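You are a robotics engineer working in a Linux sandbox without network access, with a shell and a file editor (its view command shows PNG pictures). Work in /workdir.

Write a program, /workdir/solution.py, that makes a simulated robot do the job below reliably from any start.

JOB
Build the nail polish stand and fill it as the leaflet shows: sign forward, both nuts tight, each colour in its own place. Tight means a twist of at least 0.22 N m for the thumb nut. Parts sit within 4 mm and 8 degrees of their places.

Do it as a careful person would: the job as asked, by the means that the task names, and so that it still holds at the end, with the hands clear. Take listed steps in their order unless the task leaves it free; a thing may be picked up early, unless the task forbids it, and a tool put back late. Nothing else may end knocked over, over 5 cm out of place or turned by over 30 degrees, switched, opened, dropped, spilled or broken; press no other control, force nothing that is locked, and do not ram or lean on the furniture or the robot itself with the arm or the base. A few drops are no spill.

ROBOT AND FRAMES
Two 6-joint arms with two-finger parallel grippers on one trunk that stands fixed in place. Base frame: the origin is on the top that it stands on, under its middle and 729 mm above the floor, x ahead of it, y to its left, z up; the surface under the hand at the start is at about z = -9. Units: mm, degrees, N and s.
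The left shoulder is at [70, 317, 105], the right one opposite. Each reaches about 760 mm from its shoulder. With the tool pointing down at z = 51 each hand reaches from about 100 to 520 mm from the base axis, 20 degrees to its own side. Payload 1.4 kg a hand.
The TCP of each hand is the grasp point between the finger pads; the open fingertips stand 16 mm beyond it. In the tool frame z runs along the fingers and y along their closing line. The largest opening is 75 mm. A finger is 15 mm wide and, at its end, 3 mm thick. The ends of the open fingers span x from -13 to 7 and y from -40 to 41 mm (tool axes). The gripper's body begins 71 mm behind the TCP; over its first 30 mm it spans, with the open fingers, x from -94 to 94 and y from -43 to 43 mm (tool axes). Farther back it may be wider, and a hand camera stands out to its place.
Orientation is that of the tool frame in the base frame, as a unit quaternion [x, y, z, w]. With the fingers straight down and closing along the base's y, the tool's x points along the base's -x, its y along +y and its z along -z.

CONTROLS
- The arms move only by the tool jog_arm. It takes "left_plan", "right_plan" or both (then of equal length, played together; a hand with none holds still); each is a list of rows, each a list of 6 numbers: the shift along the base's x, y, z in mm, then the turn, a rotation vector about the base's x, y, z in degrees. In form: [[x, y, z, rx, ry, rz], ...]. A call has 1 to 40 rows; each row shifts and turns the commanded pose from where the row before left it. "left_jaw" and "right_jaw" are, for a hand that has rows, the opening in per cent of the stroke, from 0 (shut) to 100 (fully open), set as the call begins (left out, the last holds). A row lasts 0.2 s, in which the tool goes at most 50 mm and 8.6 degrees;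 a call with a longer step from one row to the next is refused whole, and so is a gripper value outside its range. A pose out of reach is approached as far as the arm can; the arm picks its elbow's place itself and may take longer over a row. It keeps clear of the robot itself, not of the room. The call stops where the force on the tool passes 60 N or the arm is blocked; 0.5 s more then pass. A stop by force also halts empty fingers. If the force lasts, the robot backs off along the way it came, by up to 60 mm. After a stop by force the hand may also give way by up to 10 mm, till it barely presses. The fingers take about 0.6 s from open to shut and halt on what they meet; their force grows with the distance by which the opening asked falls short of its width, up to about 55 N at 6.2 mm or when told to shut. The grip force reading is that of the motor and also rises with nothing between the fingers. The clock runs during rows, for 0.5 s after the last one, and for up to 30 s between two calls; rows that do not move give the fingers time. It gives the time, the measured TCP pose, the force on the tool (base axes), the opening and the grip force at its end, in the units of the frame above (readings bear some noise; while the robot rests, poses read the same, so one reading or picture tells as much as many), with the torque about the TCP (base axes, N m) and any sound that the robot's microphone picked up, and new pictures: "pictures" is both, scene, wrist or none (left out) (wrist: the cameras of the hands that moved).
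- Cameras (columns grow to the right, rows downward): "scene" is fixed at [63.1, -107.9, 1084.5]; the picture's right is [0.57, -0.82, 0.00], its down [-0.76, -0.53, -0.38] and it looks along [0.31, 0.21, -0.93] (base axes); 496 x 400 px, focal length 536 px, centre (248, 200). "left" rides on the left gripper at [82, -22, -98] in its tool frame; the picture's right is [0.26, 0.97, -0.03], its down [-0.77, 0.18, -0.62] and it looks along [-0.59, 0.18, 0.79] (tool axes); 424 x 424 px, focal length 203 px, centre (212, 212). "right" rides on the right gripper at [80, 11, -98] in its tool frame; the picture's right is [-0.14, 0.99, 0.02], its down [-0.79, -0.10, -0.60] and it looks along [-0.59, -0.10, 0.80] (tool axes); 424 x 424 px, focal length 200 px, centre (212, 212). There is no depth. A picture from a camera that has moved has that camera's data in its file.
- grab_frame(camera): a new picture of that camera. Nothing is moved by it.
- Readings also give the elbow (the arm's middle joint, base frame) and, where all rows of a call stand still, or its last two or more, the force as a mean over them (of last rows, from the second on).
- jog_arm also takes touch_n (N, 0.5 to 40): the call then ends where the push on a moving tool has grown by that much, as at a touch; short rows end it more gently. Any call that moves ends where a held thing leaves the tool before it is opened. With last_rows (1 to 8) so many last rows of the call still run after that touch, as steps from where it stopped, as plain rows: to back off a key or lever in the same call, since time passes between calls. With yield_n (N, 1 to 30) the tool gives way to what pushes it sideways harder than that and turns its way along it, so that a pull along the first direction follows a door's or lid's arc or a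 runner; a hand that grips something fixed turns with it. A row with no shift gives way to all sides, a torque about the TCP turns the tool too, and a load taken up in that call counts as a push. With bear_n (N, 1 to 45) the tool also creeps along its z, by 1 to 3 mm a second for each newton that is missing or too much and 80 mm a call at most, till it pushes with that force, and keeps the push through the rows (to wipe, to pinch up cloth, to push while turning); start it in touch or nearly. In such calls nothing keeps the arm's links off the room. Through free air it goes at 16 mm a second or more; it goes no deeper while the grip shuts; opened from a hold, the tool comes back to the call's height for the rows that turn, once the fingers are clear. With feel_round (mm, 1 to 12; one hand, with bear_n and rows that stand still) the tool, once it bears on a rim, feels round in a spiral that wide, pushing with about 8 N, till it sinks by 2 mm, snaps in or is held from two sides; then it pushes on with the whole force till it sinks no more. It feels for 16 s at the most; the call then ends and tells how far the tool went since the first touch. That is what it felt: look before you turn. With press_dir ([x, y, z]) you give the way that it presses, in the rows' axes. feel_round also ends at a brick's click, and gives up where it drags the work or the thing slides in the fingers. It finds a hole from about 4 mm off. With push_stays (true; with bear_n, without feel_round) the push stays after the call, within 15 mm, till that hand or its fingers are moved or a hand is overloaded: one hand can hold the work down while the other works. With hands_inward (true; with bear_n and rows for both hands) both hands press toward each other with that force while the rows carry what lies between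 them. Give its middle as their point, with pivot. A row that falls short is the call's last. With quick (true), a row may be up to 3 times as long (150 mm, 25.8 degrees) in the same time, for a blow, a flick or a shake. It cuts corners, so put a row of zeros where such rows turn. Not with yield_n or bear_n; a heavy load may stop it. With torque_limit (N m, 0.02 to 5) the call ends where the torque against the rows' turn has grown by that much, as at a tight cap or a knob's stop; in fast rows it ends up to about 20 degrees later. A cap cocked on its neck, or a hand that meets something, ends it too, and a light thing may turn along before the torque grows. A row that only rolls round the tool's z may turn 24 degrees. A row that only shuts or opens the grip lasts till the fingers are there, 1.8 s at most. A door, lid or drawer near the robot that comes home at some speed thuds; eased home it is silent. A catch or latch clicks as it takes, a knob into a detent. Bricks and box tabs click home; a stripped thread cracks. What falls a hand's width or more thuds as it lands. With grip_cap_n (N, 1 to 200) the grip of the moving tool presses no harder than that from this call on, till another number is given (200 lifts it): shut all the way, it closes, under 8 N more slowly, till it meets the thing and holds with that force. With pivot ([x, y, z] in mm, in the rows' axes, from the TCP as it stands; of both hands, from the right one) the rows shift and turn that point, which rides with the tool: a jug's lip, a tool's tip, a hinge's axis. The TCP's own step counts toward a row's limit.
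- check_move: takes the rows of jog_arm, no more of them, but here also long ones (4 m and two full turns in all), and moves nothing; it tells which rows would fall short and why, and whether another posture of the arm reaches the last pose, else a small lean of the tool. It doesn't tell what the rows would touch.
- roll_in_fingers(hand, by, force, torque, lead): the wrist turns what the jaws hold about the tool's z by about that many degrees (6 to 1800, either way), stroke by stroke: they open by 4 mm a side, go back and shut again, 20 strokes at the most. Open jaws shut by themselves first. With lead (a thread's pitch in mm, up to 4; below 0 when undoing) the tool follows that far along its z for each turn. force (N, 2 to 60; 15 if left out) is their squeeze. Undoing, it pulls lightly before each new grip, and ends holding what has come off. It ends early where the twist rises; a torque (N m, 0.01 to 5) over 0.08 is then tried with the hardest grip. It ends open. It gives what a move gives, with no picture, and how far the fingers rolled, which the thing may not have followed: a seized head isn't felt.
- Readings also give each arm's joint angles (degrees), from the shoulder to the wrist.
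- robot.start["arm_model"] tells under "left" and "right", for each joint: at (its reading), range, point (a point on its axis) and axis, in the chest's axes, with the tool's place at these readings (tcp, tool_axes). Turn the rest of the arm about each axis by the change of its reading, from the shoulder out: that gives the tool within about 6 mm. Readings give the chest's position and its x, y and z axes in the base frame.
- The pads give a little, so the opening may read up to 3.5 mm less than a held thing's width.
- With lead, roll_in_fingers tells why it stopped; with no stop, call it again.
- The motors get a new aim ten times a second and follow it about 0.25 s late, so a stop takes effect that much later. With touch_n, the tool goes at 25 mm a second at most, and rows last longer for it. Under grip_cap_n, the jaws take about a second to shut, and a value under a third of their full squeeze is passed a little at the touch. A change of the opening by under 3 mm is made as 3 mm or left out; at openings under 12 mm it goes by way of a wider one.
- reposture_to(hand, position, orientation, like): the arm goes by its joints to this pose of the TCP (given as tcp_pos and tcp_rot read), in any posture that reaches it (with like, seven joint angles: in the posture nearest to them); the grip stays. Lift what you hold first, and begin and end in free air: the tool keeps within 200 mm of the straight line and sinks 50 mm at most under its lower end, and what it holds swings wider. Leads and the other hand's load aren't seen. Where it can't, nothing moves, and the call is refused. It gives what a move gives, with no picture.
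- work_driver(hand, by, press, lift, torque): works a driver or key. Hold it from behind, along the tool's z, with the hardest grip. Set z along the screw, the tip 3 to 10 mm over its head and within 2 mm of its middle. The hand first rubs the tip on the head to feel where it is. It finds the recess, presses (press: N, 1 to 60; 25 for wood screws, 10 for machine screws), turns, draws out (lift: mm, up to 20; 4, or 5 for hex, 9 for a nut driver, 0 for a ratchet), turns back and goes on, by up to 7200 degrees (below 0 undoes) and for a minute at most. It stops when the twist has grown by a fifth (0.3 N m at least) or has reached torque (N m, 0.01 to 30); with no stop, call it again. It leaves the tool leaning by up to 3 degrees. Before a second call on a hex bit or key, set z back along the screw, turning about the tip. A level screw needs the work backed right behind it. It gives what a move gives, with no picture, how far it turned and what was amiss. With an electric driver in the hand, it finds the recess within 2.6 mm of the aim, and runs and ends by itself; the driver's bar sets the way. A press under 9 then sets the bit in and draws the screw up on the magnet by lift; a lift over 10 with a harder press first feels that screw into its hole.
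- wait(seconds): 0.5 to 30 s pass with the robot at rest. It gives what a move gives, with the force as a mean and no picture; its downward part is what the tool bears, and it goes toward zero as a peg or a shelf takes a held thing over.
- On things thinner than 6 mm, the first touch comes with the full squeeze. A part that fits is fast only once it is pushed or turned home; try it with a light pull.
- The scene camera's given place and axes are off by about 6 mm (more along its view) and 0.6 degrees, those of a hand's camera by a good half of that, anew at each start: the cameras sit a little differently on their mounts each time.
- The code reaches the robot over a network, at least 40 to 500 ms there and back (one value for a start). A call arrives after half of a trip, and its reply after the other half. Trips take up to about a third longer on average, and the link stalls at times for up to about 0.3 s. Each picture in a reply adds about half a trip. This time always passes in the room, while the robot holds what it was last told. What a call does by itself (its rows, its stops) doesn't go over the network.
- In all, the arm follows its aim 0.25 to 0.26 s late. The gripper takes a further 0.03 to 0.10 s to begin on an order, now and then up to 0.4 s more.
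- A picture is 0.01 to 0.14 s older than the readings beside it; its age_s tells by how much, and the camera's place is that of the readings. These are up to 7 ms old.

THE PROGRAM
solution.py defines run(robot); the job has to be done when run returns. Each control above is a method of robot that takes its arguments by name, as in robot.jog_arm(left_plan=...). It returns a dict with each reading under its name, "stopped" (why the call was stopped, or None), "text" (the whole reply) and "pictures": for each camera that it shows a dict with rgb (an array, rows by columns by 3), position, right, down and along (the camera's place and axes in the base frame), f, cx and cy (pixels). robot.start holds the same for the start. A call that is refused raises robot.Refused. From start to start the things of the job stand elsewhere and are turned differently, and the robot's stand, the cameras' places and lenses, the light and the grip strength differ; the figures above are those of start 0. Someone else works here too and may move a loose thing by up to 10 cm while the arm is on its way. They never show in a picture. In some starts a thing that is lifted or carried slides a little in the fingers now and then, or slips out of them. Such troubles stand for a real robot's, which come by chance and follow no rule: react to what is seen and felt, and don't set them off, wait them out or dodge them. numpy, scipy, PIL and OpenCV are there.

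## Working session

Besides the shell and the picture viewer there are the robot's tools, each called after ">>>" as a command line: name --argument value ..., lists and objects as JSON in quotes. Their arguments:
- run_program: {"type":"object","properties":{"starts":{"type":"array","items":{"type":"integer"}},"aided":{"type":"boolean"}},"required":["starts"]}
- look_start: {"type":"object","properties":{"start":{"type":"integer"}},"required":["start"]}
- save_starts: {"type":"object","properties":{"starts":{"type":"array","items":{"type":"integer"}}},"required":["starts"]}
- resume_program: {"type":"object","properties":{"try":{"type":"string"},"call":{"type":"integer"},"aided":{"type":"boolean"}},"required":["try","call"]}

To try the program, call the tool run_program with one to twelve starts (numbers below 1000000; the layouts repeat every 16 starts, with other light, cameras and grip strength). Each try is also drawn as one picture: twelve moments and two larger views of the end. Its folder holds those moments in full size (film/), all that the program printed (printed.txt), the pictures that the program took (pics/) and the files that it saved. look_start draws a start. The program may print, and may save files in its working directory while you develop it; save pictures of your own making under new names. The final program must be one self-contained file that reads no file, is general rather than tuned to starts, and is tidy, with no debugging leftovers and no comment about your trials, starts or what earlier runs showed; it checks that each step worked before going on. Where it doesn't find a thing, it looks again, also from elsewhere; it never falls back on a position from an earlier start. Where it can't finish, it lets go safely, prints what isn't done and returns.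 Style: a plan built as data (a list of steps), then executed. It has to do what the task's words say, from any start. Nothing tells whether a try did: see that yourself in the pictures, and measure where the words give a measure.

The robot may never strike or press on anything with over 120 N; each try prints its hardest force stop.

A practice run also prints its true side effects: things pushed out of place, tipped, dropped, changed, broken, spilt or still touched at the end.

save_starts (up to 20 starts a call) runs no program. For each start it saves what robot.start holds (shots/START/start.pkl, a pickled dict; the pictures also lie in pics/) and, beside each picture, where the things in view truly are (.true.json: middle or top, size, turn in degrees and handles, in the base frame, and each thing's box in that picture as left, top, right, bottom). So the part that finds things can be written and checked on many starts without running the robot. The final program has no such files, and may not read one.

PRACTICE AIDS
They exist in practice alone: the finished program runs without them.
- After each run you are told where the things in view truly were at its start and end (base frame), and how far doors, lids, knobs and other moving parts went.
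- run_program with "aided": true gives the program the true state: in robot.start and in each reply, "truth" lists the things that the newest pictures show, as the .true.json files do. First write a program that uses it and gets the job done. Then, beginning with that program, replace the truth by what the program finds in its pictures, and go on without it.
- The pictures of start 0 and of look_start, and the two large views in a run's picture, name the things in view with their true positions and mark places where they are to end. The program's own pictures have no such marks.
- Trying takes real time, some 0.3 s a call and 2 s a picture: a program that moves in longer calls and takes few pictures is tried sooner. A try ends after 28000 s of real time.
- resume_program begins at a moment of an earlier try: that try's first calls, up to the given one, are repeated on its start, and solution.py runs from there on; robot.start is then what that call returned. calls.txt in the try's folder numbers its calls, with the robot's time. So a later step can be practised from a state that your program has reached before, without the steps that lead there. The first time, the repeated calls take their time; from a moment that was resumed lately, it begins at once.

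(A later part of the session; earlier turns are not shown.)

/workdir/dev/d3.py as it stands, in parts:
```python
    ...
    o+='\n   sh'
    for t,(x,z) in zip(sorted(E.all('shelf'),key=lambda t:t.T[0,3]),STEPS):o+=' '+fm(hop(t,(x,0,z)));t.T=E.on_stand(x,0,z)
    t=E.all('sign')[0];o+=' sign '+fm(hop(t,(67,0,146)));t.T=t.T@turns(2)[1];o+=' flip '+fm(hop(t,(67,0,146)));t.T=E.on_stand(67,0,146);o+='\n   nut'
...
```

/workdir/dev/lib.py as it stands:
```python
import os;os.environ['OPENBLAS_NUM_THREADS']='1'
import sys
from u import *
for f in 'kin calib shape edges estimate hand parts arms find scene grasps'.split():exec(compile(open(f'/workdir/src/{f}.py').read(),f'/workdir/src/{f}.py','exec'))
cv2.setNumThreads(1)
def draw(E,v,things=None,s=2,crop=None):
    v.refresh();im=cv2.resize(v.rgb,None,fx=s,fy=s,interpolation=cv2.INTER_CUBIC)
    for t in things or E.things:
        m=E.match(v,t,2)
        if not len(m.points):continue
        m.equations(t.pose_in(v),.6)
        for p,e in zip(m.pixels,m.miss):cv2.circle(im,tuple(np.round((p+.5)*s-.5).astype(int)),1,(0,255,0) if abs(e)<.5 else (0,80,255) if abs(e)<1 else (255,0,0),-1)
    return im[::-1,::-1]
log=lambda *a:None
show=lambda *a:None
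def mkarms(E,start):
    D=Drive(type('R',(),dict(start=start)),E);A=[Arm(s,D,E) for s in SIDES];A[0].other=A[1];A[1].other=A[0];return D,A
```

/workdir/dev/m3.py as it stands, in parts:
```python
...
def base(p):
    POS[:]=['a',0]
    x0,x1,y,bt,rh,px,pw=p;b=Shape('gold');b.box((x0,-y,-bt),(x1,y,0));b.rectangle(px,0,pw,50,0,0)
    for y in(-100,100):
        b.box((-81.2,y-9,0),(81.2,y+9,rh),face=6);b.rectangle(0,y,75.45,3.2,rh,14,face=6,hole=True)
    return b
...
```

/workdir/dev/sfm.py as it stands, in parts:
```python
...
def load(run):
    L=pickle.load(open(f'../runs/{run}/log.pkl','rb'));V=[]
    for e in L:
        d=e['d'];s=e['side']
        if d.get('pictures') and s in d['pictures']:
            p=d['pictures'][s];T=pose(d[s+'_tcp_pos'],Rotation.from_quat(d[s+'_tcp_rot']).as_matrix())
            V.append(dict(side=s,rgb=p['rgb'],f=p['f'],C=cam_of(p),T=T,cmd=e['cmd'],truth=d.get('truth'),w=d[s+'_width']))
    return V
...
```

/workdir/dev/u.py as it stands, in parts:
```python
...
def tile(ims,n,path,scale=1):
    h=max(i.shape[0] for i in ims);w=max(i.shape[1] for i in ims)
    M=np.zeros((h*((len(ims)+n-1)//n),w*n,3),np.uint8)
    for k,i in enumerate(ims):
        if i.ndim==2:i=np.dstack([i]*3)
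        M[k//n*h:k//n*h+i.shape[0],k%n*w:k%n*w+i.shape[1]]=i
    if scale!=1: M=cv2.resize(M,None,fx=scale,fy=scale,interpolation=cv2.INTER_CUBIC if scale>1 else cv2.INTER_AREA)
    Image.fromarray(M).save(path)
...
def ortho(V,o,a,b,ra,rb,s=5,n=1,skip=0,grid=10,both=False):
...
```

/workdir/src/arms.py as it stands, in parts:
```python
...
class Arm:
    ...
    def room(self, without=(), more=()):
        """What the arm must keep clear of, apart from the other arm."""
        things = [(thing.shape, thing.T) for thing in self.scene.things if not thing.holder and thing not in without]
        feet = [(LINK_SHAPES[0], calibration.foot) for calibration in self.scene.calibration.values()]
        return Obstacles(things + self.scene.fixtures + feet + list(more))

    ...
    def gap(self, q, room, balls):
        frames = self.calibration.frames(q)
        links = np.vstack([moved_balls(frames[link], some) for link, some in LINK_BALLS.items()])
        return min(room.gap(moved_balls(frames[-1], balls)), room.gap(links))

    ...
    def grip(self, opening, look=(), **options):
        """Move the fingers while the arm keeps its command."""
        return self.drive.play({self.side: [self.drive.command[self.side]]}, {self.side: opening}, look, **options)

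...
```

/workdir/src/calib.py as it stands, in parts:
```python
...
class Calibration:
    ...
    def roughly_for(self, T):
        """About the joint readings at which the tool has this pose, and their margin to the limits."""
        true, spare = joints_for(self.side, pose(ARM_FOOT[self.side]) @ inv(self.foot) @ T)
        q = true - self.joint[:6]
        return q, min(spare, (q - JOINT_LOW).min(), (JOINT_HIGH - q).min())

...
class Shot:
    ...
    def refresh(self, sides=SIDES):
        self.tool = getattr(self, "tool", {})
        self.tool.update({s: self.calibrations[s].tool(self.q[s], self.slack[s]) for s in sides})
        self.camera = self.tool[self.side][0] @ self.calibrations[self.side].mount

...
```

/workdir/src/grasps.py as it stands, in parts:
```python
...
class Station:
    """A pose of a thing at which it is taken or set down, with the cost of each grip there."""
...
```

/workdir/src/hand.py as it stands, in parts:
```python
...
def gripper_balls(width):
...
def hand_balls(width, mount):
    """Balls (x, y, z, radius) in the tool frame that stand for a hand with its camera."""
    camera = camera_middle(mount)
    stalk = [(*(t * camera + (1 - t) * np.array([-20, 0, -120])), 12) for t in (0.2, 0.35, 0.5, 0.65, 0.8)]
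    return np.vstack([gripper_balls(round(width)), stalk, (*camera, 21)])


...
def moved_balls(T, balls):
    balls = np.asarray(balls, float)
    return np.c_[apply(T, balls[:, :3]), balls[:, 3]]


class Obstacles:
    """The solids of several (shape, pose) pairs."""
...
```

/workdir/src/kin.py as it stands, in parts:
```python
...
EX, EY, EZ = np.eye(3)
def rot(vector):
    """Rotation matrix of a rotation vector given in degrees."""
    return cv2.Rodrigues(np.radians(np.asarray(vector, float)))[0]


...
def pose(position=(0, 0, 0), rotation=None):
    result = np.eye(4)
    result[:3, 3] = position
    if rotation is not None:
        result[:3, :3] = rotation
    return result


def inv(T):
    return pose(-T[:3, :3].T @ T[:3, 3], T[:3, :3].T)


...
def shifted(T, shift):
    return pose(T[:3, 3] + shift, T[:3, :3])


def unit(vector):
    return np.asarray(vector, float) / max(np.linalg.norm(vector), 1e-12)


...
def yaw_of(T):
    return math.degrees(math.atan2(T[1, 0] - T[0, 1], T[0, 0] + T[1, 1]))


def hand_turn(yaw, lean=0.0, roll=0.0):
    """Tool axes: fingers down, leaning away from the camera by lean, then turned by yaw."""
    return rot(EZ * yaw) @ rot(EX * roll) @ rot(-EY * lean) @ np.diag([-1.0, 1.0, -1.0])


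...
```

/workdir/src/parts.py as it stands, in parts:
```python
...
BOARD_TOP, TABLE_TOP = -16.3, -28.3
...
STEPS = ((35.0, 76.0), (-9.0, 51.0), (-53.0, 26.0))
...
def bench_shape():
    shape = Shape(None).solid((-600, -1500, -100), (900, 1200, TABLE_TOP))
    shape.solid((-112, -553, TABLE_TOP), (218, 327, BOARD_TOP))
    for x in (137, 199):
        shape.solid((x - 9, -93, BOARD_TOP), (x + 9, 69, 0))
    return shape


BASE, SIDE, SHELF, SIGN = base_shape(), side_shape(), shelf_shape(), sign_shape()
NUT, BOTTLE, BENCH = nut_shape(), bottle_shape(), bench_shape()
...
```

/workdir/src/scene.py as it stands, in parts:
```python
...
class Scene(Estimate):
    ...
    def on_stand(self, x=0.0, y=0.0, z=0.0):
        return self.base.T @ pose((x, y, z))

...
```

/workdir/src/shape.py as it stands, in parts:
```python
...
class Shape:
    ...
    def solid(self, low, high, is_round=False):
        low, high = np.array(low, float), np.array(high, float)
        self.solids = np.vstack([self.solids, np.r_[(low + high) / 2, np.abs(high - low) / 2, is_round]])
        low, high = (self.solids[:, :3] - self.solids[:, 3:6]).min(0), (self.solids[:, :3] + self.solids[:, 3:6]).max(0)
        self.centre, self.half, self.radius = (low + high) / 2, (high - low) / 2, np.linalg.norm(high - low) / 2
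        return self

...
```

View /workdir/start0/pics/000_scene.png

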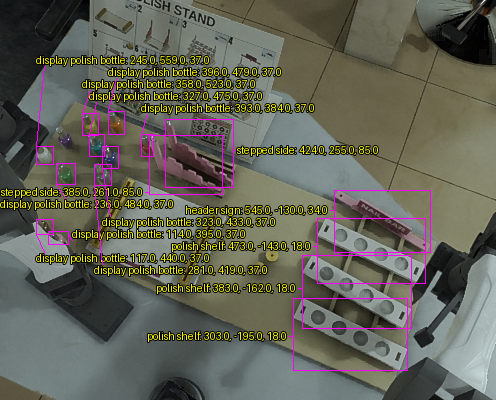

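View /workdir/runs/009_start100/film.png

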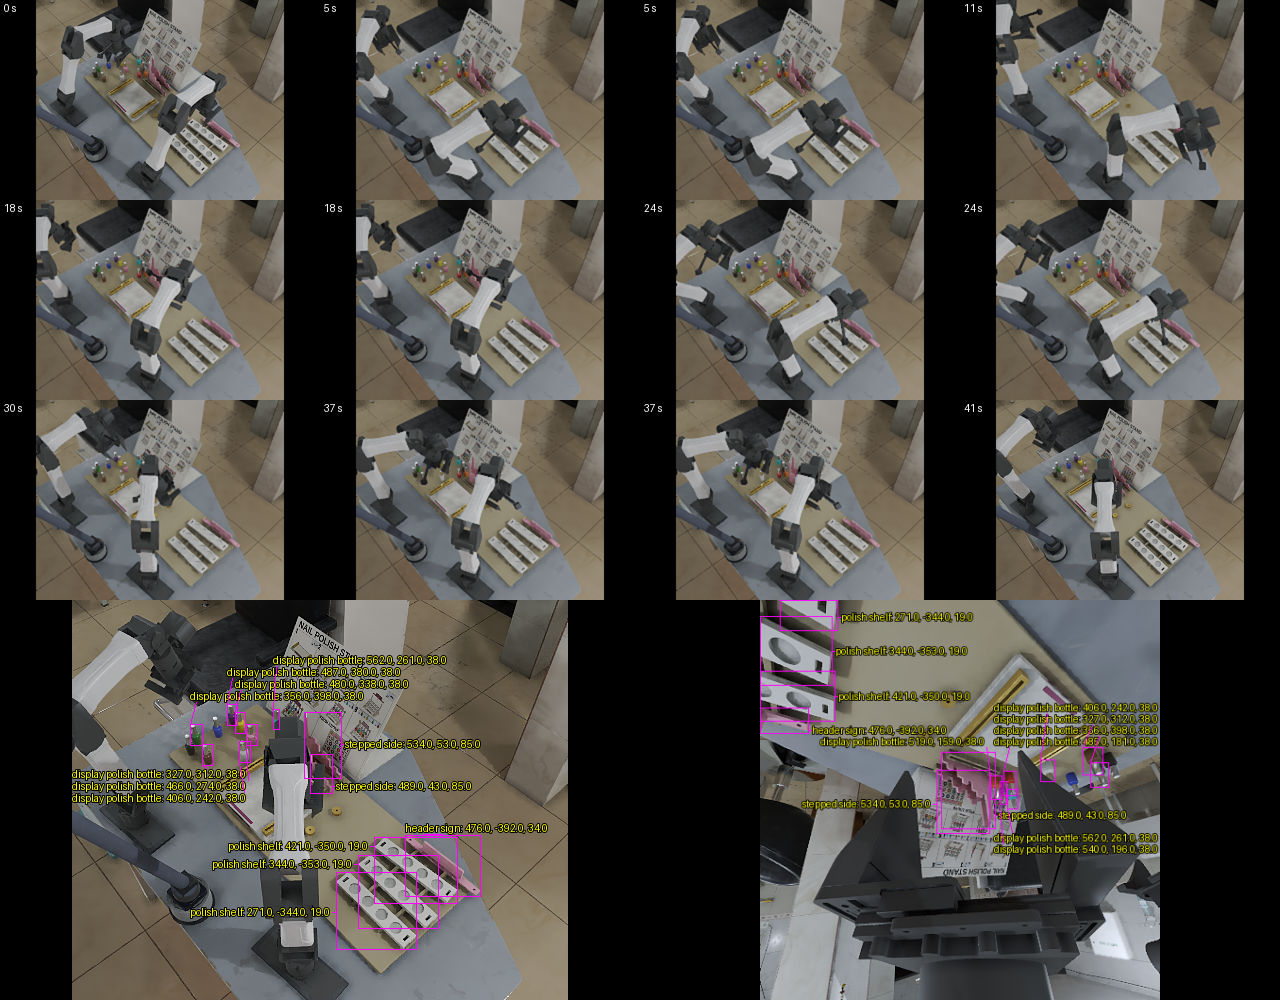

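```bash
cd /workdir/dev && cat > d4.py <<'E'
from lib import *
for n in range(96,112):
    E,S,d=pickle.load(open(f'/tmp/c{n}.pkl','rb'))
    B=E.base.T
    print(n,'base',B[:3,3].round(),round(yaw_of(B)),' '.join('%s(%d,%d,%d|%d)'%(t.name[:2],*(inv(B)@t.T)[:3,3],yaw_of(inv(B)@t.T)) for t in E.things if t.name not in('bottle','base')))
E
python d4.py
```

```text
96 base [245. 241.  16.] 12 si(136,-12,-16|90) si(173,-25,-16|84) si(211,-433,-6|-11) sh(47,-426,-6|-7) sh(-37,-441,-5|-3) sh(140,-426,-7|-3) nu(49,-242,-16|0) nu(14,-228,-16|0)
97 base [320.  98.  19.] -3 si(136,-12,-16|89) si(181,1,-16|92) si(201,-418,-5|0) sh(125,-447,-5|-7) sh(-14,-437,-5|0) sh(50,-430,-5|-1) nu(88,-172,-16|0) nu(155,-139,-16|0)
98 base [282. 177.  23.] -1 si(137,-11,-16|90) si(176,-13,-16|85) si(194,-420,-6|-4) sh(59,-438,-5|0) sh(117,-454,-6|-1) sh(-31,-449,-5|-9) nu(195,-252,-17|0) nu(202,-139,-16|0)
99 base [284. 121.  16.] 2 si(120,-17,-16|89) si(179,-11,-16|92) si(203,-423,-6|7) sh(141,-444,-7|0) sh(61,-453,-7|-8) sh(-6,-427,-6|-3) nu(20,-243,-16|0) nu(67,-209,-16|0)
100 base [333.  89.  20.] -7 si(155,-27,-16|85) si(199,-12,-16|90) si(194,-460,-6|2) sh(134,-425,-6|4) sh(-15,-437,-5|0) sh(59,-437,-6|0) nu(114,-165,-16|0) nu(19,-165,-15|0)
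101 base [334.  98.  19.] -12 si(119,-17,-15|89) si(199,-12,-16|89) si(214,-415,-5|-7) sh(137,-430,-5|-6) sh(-13,-421,-4|5) sh(68,-442,-5|-8) nu(40,-171,-15|0) nu(176,-194,-16|0)
102 base [272. 163.  17.] 6 si(136,-11,-16|89) si(198,-11,-16|89) si(190,-465,-5|-10) sh(133,-452,-6|-7) sh(58,-437,-6|0) sh(-16,-451,-6|9) nu(200,-249,-17|0) nu(128,-139,-16|0)
103 base [279. 166.  26.] -5 si(136,-11,-16|90) si(182,6,-16|88) si(201,-420,-6|-6) sh(135,-447,-6|1) sh(-20,-450,-6|-7) sh(56,-455,-6|0) nu(179,-150,-17|0) nu(11,-167,-16|0)
104 base [282. 165.  18.] -1 si(136,-12,-16|89) si(199,-12,-16|90) si(189,-448,-5|-9) sh(58,-438,-5|0) sh(116,-456,-6|1) nu(143,-265,-16|0) nu(90,-204,-15|0)
105 base [287. 223.  26.] 4 si(136,-11,-15|90) si(198,-11,-15|90) si(206,-441,-6|-13) sh(120,-434,-6|-1) sh(50,-443,-6|4) sh(-27,-440,-5|6) nu(107,-196,-16|0) nu(164,-261,-16|0)
106 base [314. 110.  20.] -3 si(154,-29,-16|93) si(180,-10,-16|89) si(172,-451,-6|0) sh(118,-455,-6|0) sh(49,-438,-6|0) sh(-15,-437,-5|0) nu(24,-268,-15|0) nu(162,-234,-17|0)
107 base [340. 129.  25.] -11 si(122,-34,-16|89) si(199,-11,-16|90) si(188,-447,-5|1) sh(-5,-434,-5|2) sh(129,-429,-6|0) sh(59,-437,-5|-2) nu(190,-201,-17|0) nu(172,-121,-16|0)
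108 base [320. 137.  18.] -2 si(119,-1,-15|89) si(175,-24,-16|82) si(190,-427,-6|-3) sh(142,-419,-6|0) sh(69,-443,-6|8) sh(-10,-426,-6|7) nu(55,-158,-16|0) nu(132,-205,-16|0)
109 base [252. 240.  24.] 14 si(137,-12,-16|89) si(198,-12,-16|90) si(197,-461,-6|-14) sh(59,-438,-6|0) sh(118,-454,-6|-2) sh(-19,-444,-6|0) nu(161,-299,-16|0) nu(144,-150,-16|0)
110 base [261. 245.  19.] 12 si(136,-12,-16|89) si(199,-12,-17|90) si(191,-447,-6|-1) sh(133,-437,-6|0) sh(59,-420,-6|4) sh(-5,-449,-6|7) nu(148,-134,-16|0) nu(170,-262,-16|0)
111 base [305. 130.  21.] -10 si(117,-11,-15|84) si(198,-12,-16|90) si(183,-447,-6|-2) sh(133,-437,-6|0) sh(66,-415,-5|2) sh(-11,-408,-5|0) nu(213,-160,-16|0) nu(9,-179,-15|0)
```

```bash
cd /workdir/dev && cat > d5.py <<'E'
from lib import *
def why(st,arm,grip):
    best='D'
    for turn in SYMMETRY[st.name]:
        T=st.T@turn@grip.T
        if T[2,2]>=-.2:continue
        q,m=arm.calibration.roughly_for(T)
        r='r'
        if m>3:
            r='l'
            if arm.calibration.roughly_for(shifted(T,EZ*LIFT))[1]>3:
                b=hand_balls(grip.opening,arm.calibration.mount);up=b[:,2]<-20;p=moved_balls(T,b)
                r='f' if st.room.gap(p[~up])<=0 else 'u' if st.room.gap(p[up])<=3 else 'L' if min(st.room.gap(p+(0,0,l*LIFT,0)) for l in(.3,.6,1))<=2 else 'a' if arm.gap(q,st.room,b[-1:])<=3 else '#'
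        best=max(best,r,key='DrlfuLa#'.index)
    return best
if __name__=='__main__':
  for n in map(int,sys.argv[1:]):
    E,S,d=pickle.load(open(f'/tmp/c{n}.pkl','rb'));D,A=mkarms(E,d)
    sd=sorted(E.all('side'),key=lambda t:t.T[0,3]);t=sd[0];r=A[0].room([t])
    sts=[Station(t,t.T,r),Station(t,E.on_stand(0,100,0),r),Station(t,E.on_stand(0,-100,0),r)]
    G=[g for g in GRIPS['side'] if g.opening==17]
    for k in range(0,len(G),14):
        print(G[k].T[:3,3],k//14%2,' || '.join(' '.join(''.join(why(s,a,g) for g in G[k:k+14]) for s in sts) for a in A))
E
python d5.py 100 98
```

```text
[-9.  0. 48.] 0 uuuuuulrrrrrrr rrrrl######### rrrrrr#######a || rrrrrrrrr###uu rrrrrrrrrrrrr# rrrrrl########
[-9.  0. 48.] 1 rrrrrrrrl#uuuu rrrrrrrrrrrrrr rrrrrrrrrrrrrr || rrrrrrrrrrrrrr ulrrrrrrrrrrrr u####rrrrrrrrr
[ 5.  0. 44.] 0 uuuuuulrrrrrrr rrrrr########a rrrrrr#######a || rrrrrrrrrl##uu rrrrrrrrrrrrru rrrrrl#######u
[ 5.  0. 44.] 1 rrrrrrrrlauuuu rrrrrrrrrrrrrr rrrrrrrrrrrrrr || rrrrrrrrrrrrrr ulrrrrrrrrrrrr u####rrrrrrrrr
[22.  0. 50.] 0 uuuuuulrrrrrrr rrrrr########u rrrrrrl######u || rrrrrrrrrr##uu rrrrrrrrrrrrru rrrrrr#######u
[22.  0. 50.] 1 rrrrrrrrluuuuu rrrrrrrrrrrrrr rrrrrrrrrrrrrr || rrrrrrrrrrrrrr ulrrrrrrrrrrrr r##rrrrrrrrrrr
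[24.  0. 64.] 0 uuuuulrrrrrrrr rrrrrl######## rrrrrrl####### || rrrrrrrrrr###u rrrrrrrrrrrrra rrrrrrl#######
[24.  0. 64.] 1 rrrrrrrrlluuuu rrrrrrrrrrrrrr rrrrrrrrrrrrrr || rrrrrrrrrrrrrr urrrrrrrrrrrrr rl#rrrrrrrrrrr
[35.  0. 74.] 0 uuuuulrrrrrrrr rrrrrr######## rrrrrrr####### || rrrrrrrrrrl##a rrrrrrrrrrrrrl rrrrrrl######u
[35.  0. 74.] 1 rrrrrrrrlluuuu rrrrrrrrrrrrrr rrrrrrrrrrrrrr || rrrrrrrrrrrrrr #rrrrrrrrrrrrr rrrrrrrrrrrrrr
[ 67.   0. 110.] 0 llllrrrrrrrrrr rrrrrrr####### rrrrrrrr###### || rrrrrrrrrrrl## rrrrrrrrrrrrrr rrrrrrrl######
[ 67.   0. 110.] 1 rrrrrrrrrrrrrr rrrrrrrrrrrrrr rrrrrrrrrrrrrr || rrrrrrrrrrrrrr rrrrrrrrrrrrrr rrrrrrrrrrrrrr
[ 67.   0. 135.] 0 rrrrrrrrrrrrrr rrrrrrrl###### rrrrrrrrl##### || rrrrrrrrrrrr## rrrrrrrrrrrrrr rrrrrrrrl#####
[ 67.   0. 135.] 1 rrrrrrrrrrrrrr rrrrrrrrrrrrrr rrrrrrrrrrrrrr || rrrrrrrrrrrrrr rrrrrrrrrrrrrr rrrrrrrrrrrrrr
[-9.  0. 48.] 0 uuuuuuuurrrrrr rrrrl######aar rrrrl######### || rrrrrrrrrr##uu rrrrrrrrrrrrrr rrrrrrl######u
[-9.  0. 48.] 1 rrrrl#####uuuu rrrrrrrrrrrrrr u###rrrrrrrrrr || rrrrrrrrrrrrrr rrrrrrrrrrrrrr u######rrrrrrr
[ 5.  0. 44.] 0 uuuuuuuurrrrrr rrrrl######aar rrrrl########u || rrrrrrrrrrl#uu rrrrrrrrrrrrrr rrrrrrl######u
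[ 5.  0. 44.] 1 rrrl#####uuuuu rrrrrrrrrrrrrr r##rrrrrrrrrrr || rrrrrrrrrrrrrr rrrrrrrrrrrrrr u######rrrrrrr
[22.  0. 50.] 0 uuuuuuuuurrrrr rrrrl#######ar rrrrr########u || rrrrrrrrrrr#uu rrrrrrrrrrrrrr rrrrrrl######u
[22.  0. 50.] 1 rrrl####uuuuuu rrrrrrrrrrrrrr rrrrrrrrrrrrrr || rrrrrrrrrrrrrr rrrrrrrrrrrrrr u#####rrrrrrrr
[24.  0. 64.] 0 uuuuuuuuurrrrr rrrrl#######aa rrrrrl#######a || rrrrrrrrrrr##u rrrrrrrrrrrrrr rrrrrrrl#####u
[24.  0. 64.] 1 rrrll###uuuuuu rrrrrrrrrrrrrr rrrrrrrrrrrrrr || rrrrrrrrrrrrrr rrrrrrrrrrrrrr u#####rrrrrrrr
[35.  0. 74.] 0 uuuuuuuulrrrrr rrrrrl######aa rrrrrl#######a || rrrrrrrrrrr##u rrrrrrrrrrrrrr rrrrrrrl#####u
[35.  0. 74.] 1 rrrrl##uuuuuuu rrrrrrrrrrrrrr rrrrrrrrrrrrrr || rrrrrrrrrrrrrr rrrrrrrrrrrrrr ######rrrrrrrr
[ 67.   0. 110.] 0 u######llrrrrr rrrrrrl######a rrrrrrl####### || rrrrrrrrrrrr## rrrrrrrrrrrrrr rrrrrrrrl#####
[ 67.   0. 110.] 1 rrrrlll#####lr rrrrrrrrrrrrrr rrrrrrrrrrrrrr || rrrrrrrrrrrrrr rrrrrrrrrrrrrr rr##rrrrrrrrrr
[ 67.   0. 135.] 0 lllllllrrrrrrr rrrrrrl######a rrrrrrrl###### || rrrrrrrrrrrrl# rrrrrrrrrrrrrr rrrrrrrrrl####
[ 67.   0. 135.] 1 rrrrrrllllllrr rrrrrrrrrrrrrr rrrrrrrrrrrrrr || rrrrrrrrrrrrrr rrrrrrrrrrrrrr rr##rrrrrrrrrr
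```

```bash
cd /workdir/dev && df -h /workdir /tmp | cat; cat >> lib.py <<'E'
def views(E,S):
    for v in S:v.refresh()
    return [dict(rgb=v.rgb,f=v.f,C=inv(E.base.T)@v.camera) for v in S]
E
cat > d6.py <<'E'
from lib import *
ims=[]
for n in (96,100,102):
    E,S,d=pickle.load(open(f'/tmp/c{n}.pkl','rb'));V=views(E,S)
    for r in((-110,70),(70,250)):ims.append(ortho(V,(0,0,-6.3),(1,0,0),(0,1,0),r,(-520,-340),s=2.5,grid=20))
tile(ims,2,'/workdir/v/a.png')
E
python d6.py
```

```text
Filesystem      Size  Used Avail Use% Mounted on
/dev/vda        252G  2.7G   79G   4% /
/dev/vda        252G  2.7G   79G   4% /
```

View /workdir/v/a.png

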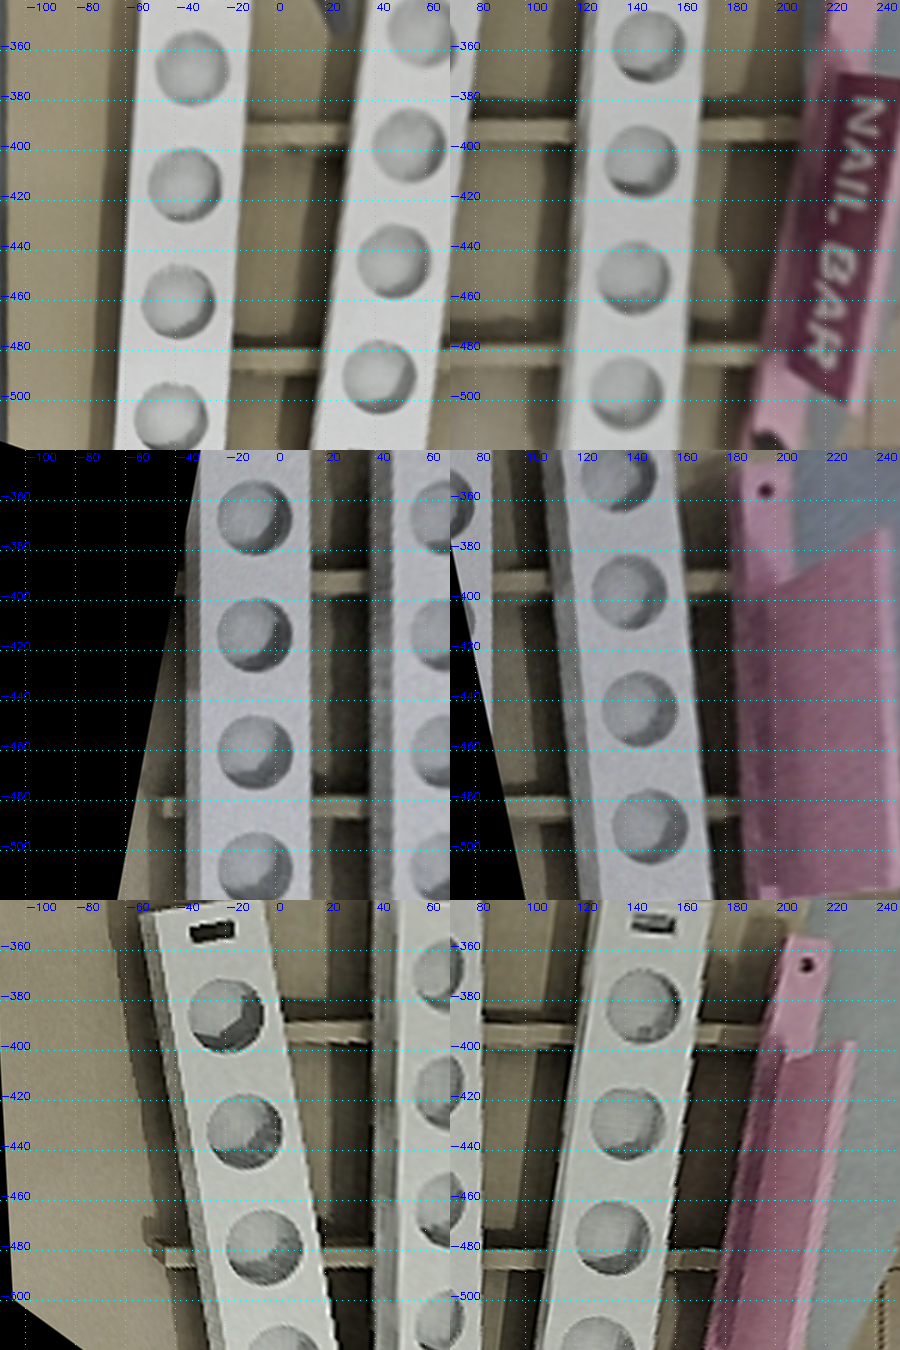

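```bash
cd /workdir && python - <<'E'
import re
p=open('src/parts.py').read()
p=p.replace("""(x + 9, 69, 0))
""","""(x + 9, 69, 0))
    for y in (-392.5, -482.5):
        shape.solid((-45, y - 4, BOARD_TOP), (218, y + 4, BOARD_TOP + 10))
""")
open('src/parts.py','w').write(p)
E
cat > src/grasps.py <<'E'


# ---------------------------------------------------------------- choosing grips

Grip = collections.namedtuple("Grip", "T width opening cost")
Hold = collections.namedtuple("Hold", "cost turn away")
Hop = collections.namedtuple("Hop", "cost arm grip take leave goal")
NO_HOLD = Hold(np.inf, None, None)
LIFT = 26.0


def side_grips():
    spots = ((-9, 46, 0.6), (6, 44, 0.2), (22, 50, 0), (24, 64, 0.2), (35, 74, 0.6))
    return [Grip(pose((x, 0, z), hand_turn(yaw, lean)), 6, opening, cost + abs(lean - 25) / 60 + yaw / 90 + 40 / opening)
            for x, z, cost in spots for yaw in (0, 180) for lean in range(-60, 71, 5) for opening in (20, 32)]


def shelf_grips():
    return [Grip(pose((0, y, 11), hand_turn(90, lean)), 42, opening, abs(y) / 30 + abs(lean - 15) / 40 + 12 / (opening - 42))
            for y in (0, -20, -40, -60, -80, 30) for lean in range(-25, 51, 5) for opening in (52, 60)]


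def sign_grips():
    return [Grip(pose((0, y, 29), hand_turn(yaw, lean)), 4.6, 26, abs(y) / 30 + abs(lean - 15) / 40)
            for y in (0, -25, 25, -50, 50) for yaw in (-90, 90) for lean in range(-45, 61, 5)]


def nut_grips():
    return [Grip(pose((0, 0, 10), hand_turn(0, lean)) @ pose((0, 0, -11)), 25, opening, abs(lean - 20) / 20 + 12 / (opening - 25))
            for lean in range(0, 36, 5) for opening in (35, 45)]


def bottle_grips():
    by_cap = [Grip(pose((0, 0, 57), hand_turn(0, lean)) @ pose((0, 0, -3)), 14, 34, abs(lean - 20) / 50)
              for lean in (-60, -50, -40, -20, 0, 10, 20, 30, 35, 40, 45, 50, 60)]
    by_body = [Grip(pose((0, 0, 20), hand_turn(0, lean)) @ pose((0, 0, -8)), 27.5, 46, 2 + abs(abs(lean) - 90) / 50)
               for lean in (-130, -110, -90, -70, 70, 90, 110, 130)]
    return by_cap + by_body


def turns(count):
    return [pose(rotation=rot(EZ * angle)) for angle in np.arange(count) * 360 / count]


GRIPS = {"side": side_grips(), "shelf": shelf_grips(), "sign": sign_grips(), "nut": nut_grips(), "bottle": bottle_grips()}
SYMMETRY = {"side": turns(1), "shelf": turns(2), "sign": turns(1), "nut": turns(24), "bottle": turns(24)}


class Station:
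    """A pose of a thing at which it is taken or set down, with the cost of each grip there."""

    def __init__(self, thing, T, room):
        self.name, self.T, self.room = thing.name, T, room
        self.itself = Obstacles([(thing.shape, T)])
        self.known = {}

    def hold(self, arm, index):
        """The cost of a grip here, the turn of the thing onto itself that it takes, and the open hand's way out."""
        if (arm, index) not in self.known:
            grip, choices, best = GRIPS[self.name][index], [], NO_HOLD
            for turn in SYMMETRY[self.name]:
                T = self.T @ turn @ grip.T
                if T[2, 2] < -0.2:
                    q, margin = arm.calibration.roughly_for(T)
                    if margin > 3:
                        margin = min(margin, arm.calibration.roughly_for(shifted(T, EZ * LIFT))[1] + 1)
                    if margin > 3:
                        choices.append((8 / margin + (q[4] / 70) ** 2 + (q[5] / 130) ** 2, turn, T, q))
            for cost, turn, T, q in sorted(choices, key=lambda choice: choice[0]):
                if cost < best.cost:
                    gap, away = self._way_out(arm, grip, T, q)
                    if gap > 0 and cost + 8 / (gap + 1) < best.cost:
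                        best = Hold(cost + 8 / (gap + 1), turn, away)
            self.known[arm, index] = best
        return self.known[arm, index]

    def _way_out(self, arm, grip, T, q):
        balls = hand_balls(grip.opening, arm.calibration.mount)
        upper, placed = balls[:, 2] < -20, moved_balls(T, balls)

        def gap_at(shift):
            moved = placed + np.r_[shift, 0]
            return min(self.room.gap(moved[upper]) - 3, 2 * self.room.gap(moved[~upper]), 3 * self.itself.gap(moved) - 12)

        best, here = (0, None), gap_at(np.zeros(3))
        if here > 0 and arm.gap(q, self.room, balls[-1:]) > 3:
            for way in (EZ, unit(EZ - T[:3, 2]), -T[:3, 2], unit(T[:3, 0] / 2 - T[:3, 2])):
                swept = np.vstack([moved_balls(T, gripper_balls(width)[:40]) for width in np.linspace(0, grip.opening, 4)])
                far = next((far for far in range(20, 110, 6) if self.itself.gap(swept + np.r_[way * far, 0]) > 10), None)
                if far and best[0] < here and arm.calibration.roughly_for(shifted(T, way * far))[1] > 2:
                    gap = min(here, *(gap_at(way * far * t) for t in (0.25, 0.5, 0.75, 1)))
                    best = max(best, (gap, way * far), key=lambda choice: choice[0])
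        return best


def best_hop(arms, start, end):
    """The best way to carry a thing from one station to another in one grip, or None."""
    best = None
    first, second = (end, start) if len(end.known) > len(start.known) else (start, end)
    for index, grip in sorted(enumerate(GRIPS[start.name]), key=lambda pair: pair[1].cost):
        for arm in arms:
            limit = np.inf if best is None else best.cost
            if grip.cost < limit and grip.cost + first.hold(arm, index).cost < limit:
                cost = grip.cost + first.hold(arm, index).cost + second.hold(arm, index).cost
                if cost < limit:
                    best = Hop(cost, arm, grip, start.hold(arm, index), end.hold(arm, index), end.T)
    return best
E
cd dev && python - <<'E'
s=open('d3.py').read()
s=s.replace("key=lambda t:t.T[0,3]),STEPS)","key=lambda t:t.T[0,3]),STEPS[::-1])").replace("E,S,d=pickle.load(open(f'/tmp/c{n}.pkl','rb'));","E,S,d=pickle.load(open(f'/tmp/c{n}.pkl','rb'));E.fixtures[0]=(BENCH,E.base.T);")
open('d3.py','w').write(s)
E
(python d3.py 96 97 98 99 100 101 102 103 > /tmp/a.txt & python d3.py 104 105 106 107 108 109 110 111 > /tmp/b.txt; wait); cat /tmp/a.txt /tmp/b.txt | sed 's/(0,0,2[01]/(/g; s/(-[0-9],0,2[01]/(/g'
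```

```text
96 ---/L9.8(-9,0,46|-20) ---/L5.9(-9,0,46|25)
   sh L3.7(0,0,11|35) L4.0(0,0,11|35) L6.6(0,-20,11|40) sign --- flip ---
   nut L3.6(|20) L3.5(|20) b L2.1(-1|40) L2.7(-1|40) L3.3(-2|50) L2.6(-1|40) L1.9(-1|20) L1.9(-1|20) L2.0(-1|20) L2.0(-1|20) L3.0(-1|20) L2.0(-1|20) L2.4(-1|20) L3.1(0,0,60|0) t12
97 ---/R3.8(24,0,64|45) ---/R5.7(24,0,64|55)
   sh R3.2(0,0,11|15) R3.6(0,0,11|20) R4.1(0,0,11|30) sign --- flip ---
   nut L3.7(|20) R4.0(-5,0,19|30) b L2.7(-2|45) L2.1(-1|40) L2.2(-1|40) L2.3(-1|40) L1.8(-1|20) L1.8(-1|20) L1.9(-1|20) L2.0(-1|30) L2.9(-1|20) L1.8(-1|20) L1.9(-1|20) L2.0(-1|20) t10
98 ---/R4.6(24,0,64|50) ---/R5.0(24,0,64|55)
   sh R3.3(0,0,11|25) R4.4(0,0,11|30) R4.2(0,0,11|40) sign R4.9(0,-25,29|50) flip ---
   nut L4.6(-5,0,19|30) L4.1(-4,0,19|25) b L2.8(-1|40) L2.1(-1|40) L2.9(-1|40) L2.1(-1|40) L1.6(-1|30) L1.9(-1|20) L1.9(-1|20) L2.0(-1|20) L1.7(-1|20) L1.8(-1|20) L1.9(-1|20) L1.9(-1|20) t11
99 ---/R3.3(22,0,50|45) ---/R4.4(6,0,44|50)
   sh R3.6(0,0,11|15) R4.1(0,0,11|20) R4.6(0,0,11|30) sign --- flip R5.6(0,0,29|45)
   nut L3.4(|20) L4.0(-4,0,19|25) b L2.5(-1|40) L2.3(-1|40) L2.7(-1|40) L2.4(-1|40) L1.7(-1|35) L1.9(-1|20) L3.7(1|-20) L2.2(-1|20) L2.0(-1|20) L1.9(-1|20) L2.0(-1|20) R2.2(-2|50) t11
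100 ---/R3.8(6,0,44|40) ---/R5.1(-9,0,46|50)
   sh R3.2(0,0,11|15) R3.6(0,0,11|20) R4.5(0,0,11|35) sign --- flip R4.2(0,0,29|50)
   nut L4.1(-5,0,19|30) R3.6(-5,0,19|30) b L2.2(-2|50) L4.0(-1|40) L2.0(-2|45) L2.2(-1|40) L1.7(-1|30) L1.8(-1|30) L1.8(-1|20) L2.0(-1|30) L1.6(-1|30) L1.7(-1|20) L1.8(-1|20) L2.0(-1|20) t10
101 ---/R3.2(22,0,50|40) ---/R3.9(22,0,50|50)
   sh R3.1(0,0,11|15) R3.3(0,0,11|20) R3.7(0,0,11|30) sign R3.9(0,0,29|45) flip ---
   nut L4.5(-4,0,19|25) R4.1(-5,0,19|30) b L1.8(-2|45) L2.0(-1|40) L2.0(-1|40) L2.2(-1|40) L1.9(-1|30) L1.8(-1|20) L4.6(1|-20) L2.0(-1|30) L1.7(-1|30) L1.9(-1|30) L1.8(-1|20) L1.9(-1|20) t10
102 ---/R4.0(22,0,50|50) ---/---
   sh R3.4(0,0,11|20) R3.8(0,0,11|25) R5.7(0,0,11|35) sign --- flip ---
   nut L5.2(-5,0,19|30) L4.0(|20) b L2.3(-1|40) L3.6(-2|50) L2.5(-1|40) L2.8(-1|40) L1.8(-1|30) L2.8(-1|20) L2.0(-1|20) L2.0(-1|20) L2.4(-1|20) L1.9(-1|20) L2.0(-1|20) L2.2(-1|20) t11
103 ---/R4.0(6,0,44|45) ---/R5.2(24,0,64|60)
   sh R3.5(0,0,11|25) R3.9(0,0,11|30) R4.8(0,0,11|35) sign R4.0(0,0,29|50) flip ---
   nut L3.9(|20) R4.0(-6,0,19|35) b L2.9(-1|40) L2.2(-1|40) L2.4(-1|40) L2.2(-1|40) L1.8(-1|20) L1.8(-1|20) L1.8(-1|20) L1.9(-1|20) L1.8(-1|20) L1.8(-1|20) L1.8(-1|20) L1.9(-1|20) t11
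104 ---/R3.7(6,0,44|45) ---/R5.5(24,0,64|60)
   sh R5.4(0,-20,11|15) R3.9(0,0,11|30) sign R4.5(0,0,29|50) flip ---
   nut L3.6(-4,0,19|25) L3.6(-4,0,19|25) b L2.5(-1|35) L2.2(-1|40) L2.3(-1|40) L2.5(-1|40) L1.8(-1|20) L1.8(-1|20) L2.2(-1|20) L1.9(-1|20) L1.7(-1|20) L3.4(-2|50) L1.9(-1|20) L2.1(-1|20) t11
105 ---/--- ---/---
   sh L3.7(0,0,11|35) R4.6(0,0,11|40) --- sign R7.3(0,-50,29|55) flip ---
   nut L3.7(-4,0,19|25) L4.2(-4,0,19|25) b L1.9(-2|45) L5.8(1|-20) L2.2(-1|40) L2.2(-1|40) L1.6(-1|30) L1.8(-1|20) L1.8(-1|30) L1.9(-1|20) L1.9(-1|20) L1.8(-1|20) L1.9(-1|20) t10
106 ---/R4.9(35,0,74|50) ---/---
   sh R3.2(0,0,11|15) R3.6(0,0,11|20) R7.4(0,0,11|30) sign --- flip R4.6(0,0,29|50)
   nut L3.5(-4,0,19|25) R4.8(-5,0,19|30) b L6.4(1|-20) L2.5(-1|40) L2.4(-1|40) L2.2(-1|40) L1.8(-1|40) L1.8(-1|30) L1.9(-1|20) L2.0(-1|30) L1.7(-1|35) L1.8(-1|20) L2.1(-1|30) t10
107 ---/R3.3(22,0,50|40) ---/R4.9(-9,0,46|50)
   sh R3.3(0,0,11|20) R3.6(0,0,11|30) R5.1(0,0,11|35) sign R5.0(0,0,29|50) flip ---
   nut L5.2(-6,0,19|35) R4.4(-6,0,19|35) b L1.9(-1|40) L2.1(-1|40) L2.2(-1|40) L2.1(-1|40) L1.8(-1|30) L1.7(-1|30) L1.7(-1|30) L1.8(-1|30) L1.6(-1|30) L1.7(-1|30) L1.8(-1|30) L1.8(-1|20) t9
108 ---/R3.9(6,0,44|45) ---/R3.9(6,0,44|50)
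   sh R3.6(0,0,11|20) R3.8(0,0,11|25) --- sign --- flip ---
   nut --- R4.0(-6,0,19|35) b L2.1(-1|40) L2.1(-1|40) L2.3(-1|40) L2.5(-1|40) L1.7(-1|30) R2.1(-2|50) L1.8(-1|30) L1.9(-1|30) L1.7(-1|35) L1.8(-1|20) L1.9(-1|20) L2.0(-1|30) t9
109 ---/--- ---/---
   sh L3.8(0,0,11|35) L4.4(0,0,11|40) --- sign --- flip ---
   nut L4.2(-4,0,19|25) L4.0(-4,0,19|25) b L3.2(-1|35) L2.9(-2|45) L2.6(-1|40) L5.2(1|-20) L2.1(-1|20) L2.0(-1|30) L2.1(-1|20) L2.1(-1|30) L2.3(-1|20) L2.2(-1|20) L2.1(-1|20) t9
110 ---/L8.8(-9,0,46|-20) ---/---
   sh L3.8(0,0,11|35) L4.1(0,0,11|35) L9.1(0,-20,11|40) sign --- flip ---
   nut L4.1(-4,0,19|25) L4.3(-4,0,19|25) b L2.8(-1|40) L2.6(-1|40) L3.8(-1|40) L2.3(-1|40) L2.0(-1|20) L2.1(-1|20) L2.2(-1|20) L2.2(-1|20) L2.5(-1|20) L2.1(-1|20) L2.1(-1|20) L2.1(-1|20) t10
111 ---/R3.3(22,0,50|40) ---/R3.8(22,0,50|50)
   sh R3.6(0,-20,11|15) R3.4(0,0,11|25) R9.0(0,-20,11|20) sign R4.1(0,0,29|45) flip R8.2(0,25,29|45)
   nut L4.4(-5,0,19|30) R3.3(-5,0,19|30) b L2.1(-2|45) L2.0(-1|40) L2.2(-1|40) L2.1(-1|40) L1.6(-1|30) L1.9(-1|30) L2.7(-1|35) L1.8(-1|30) L1.6(-1|30) L1.7(-1|20) L1.8(-1|20) L1.9(-1|30) t11
```

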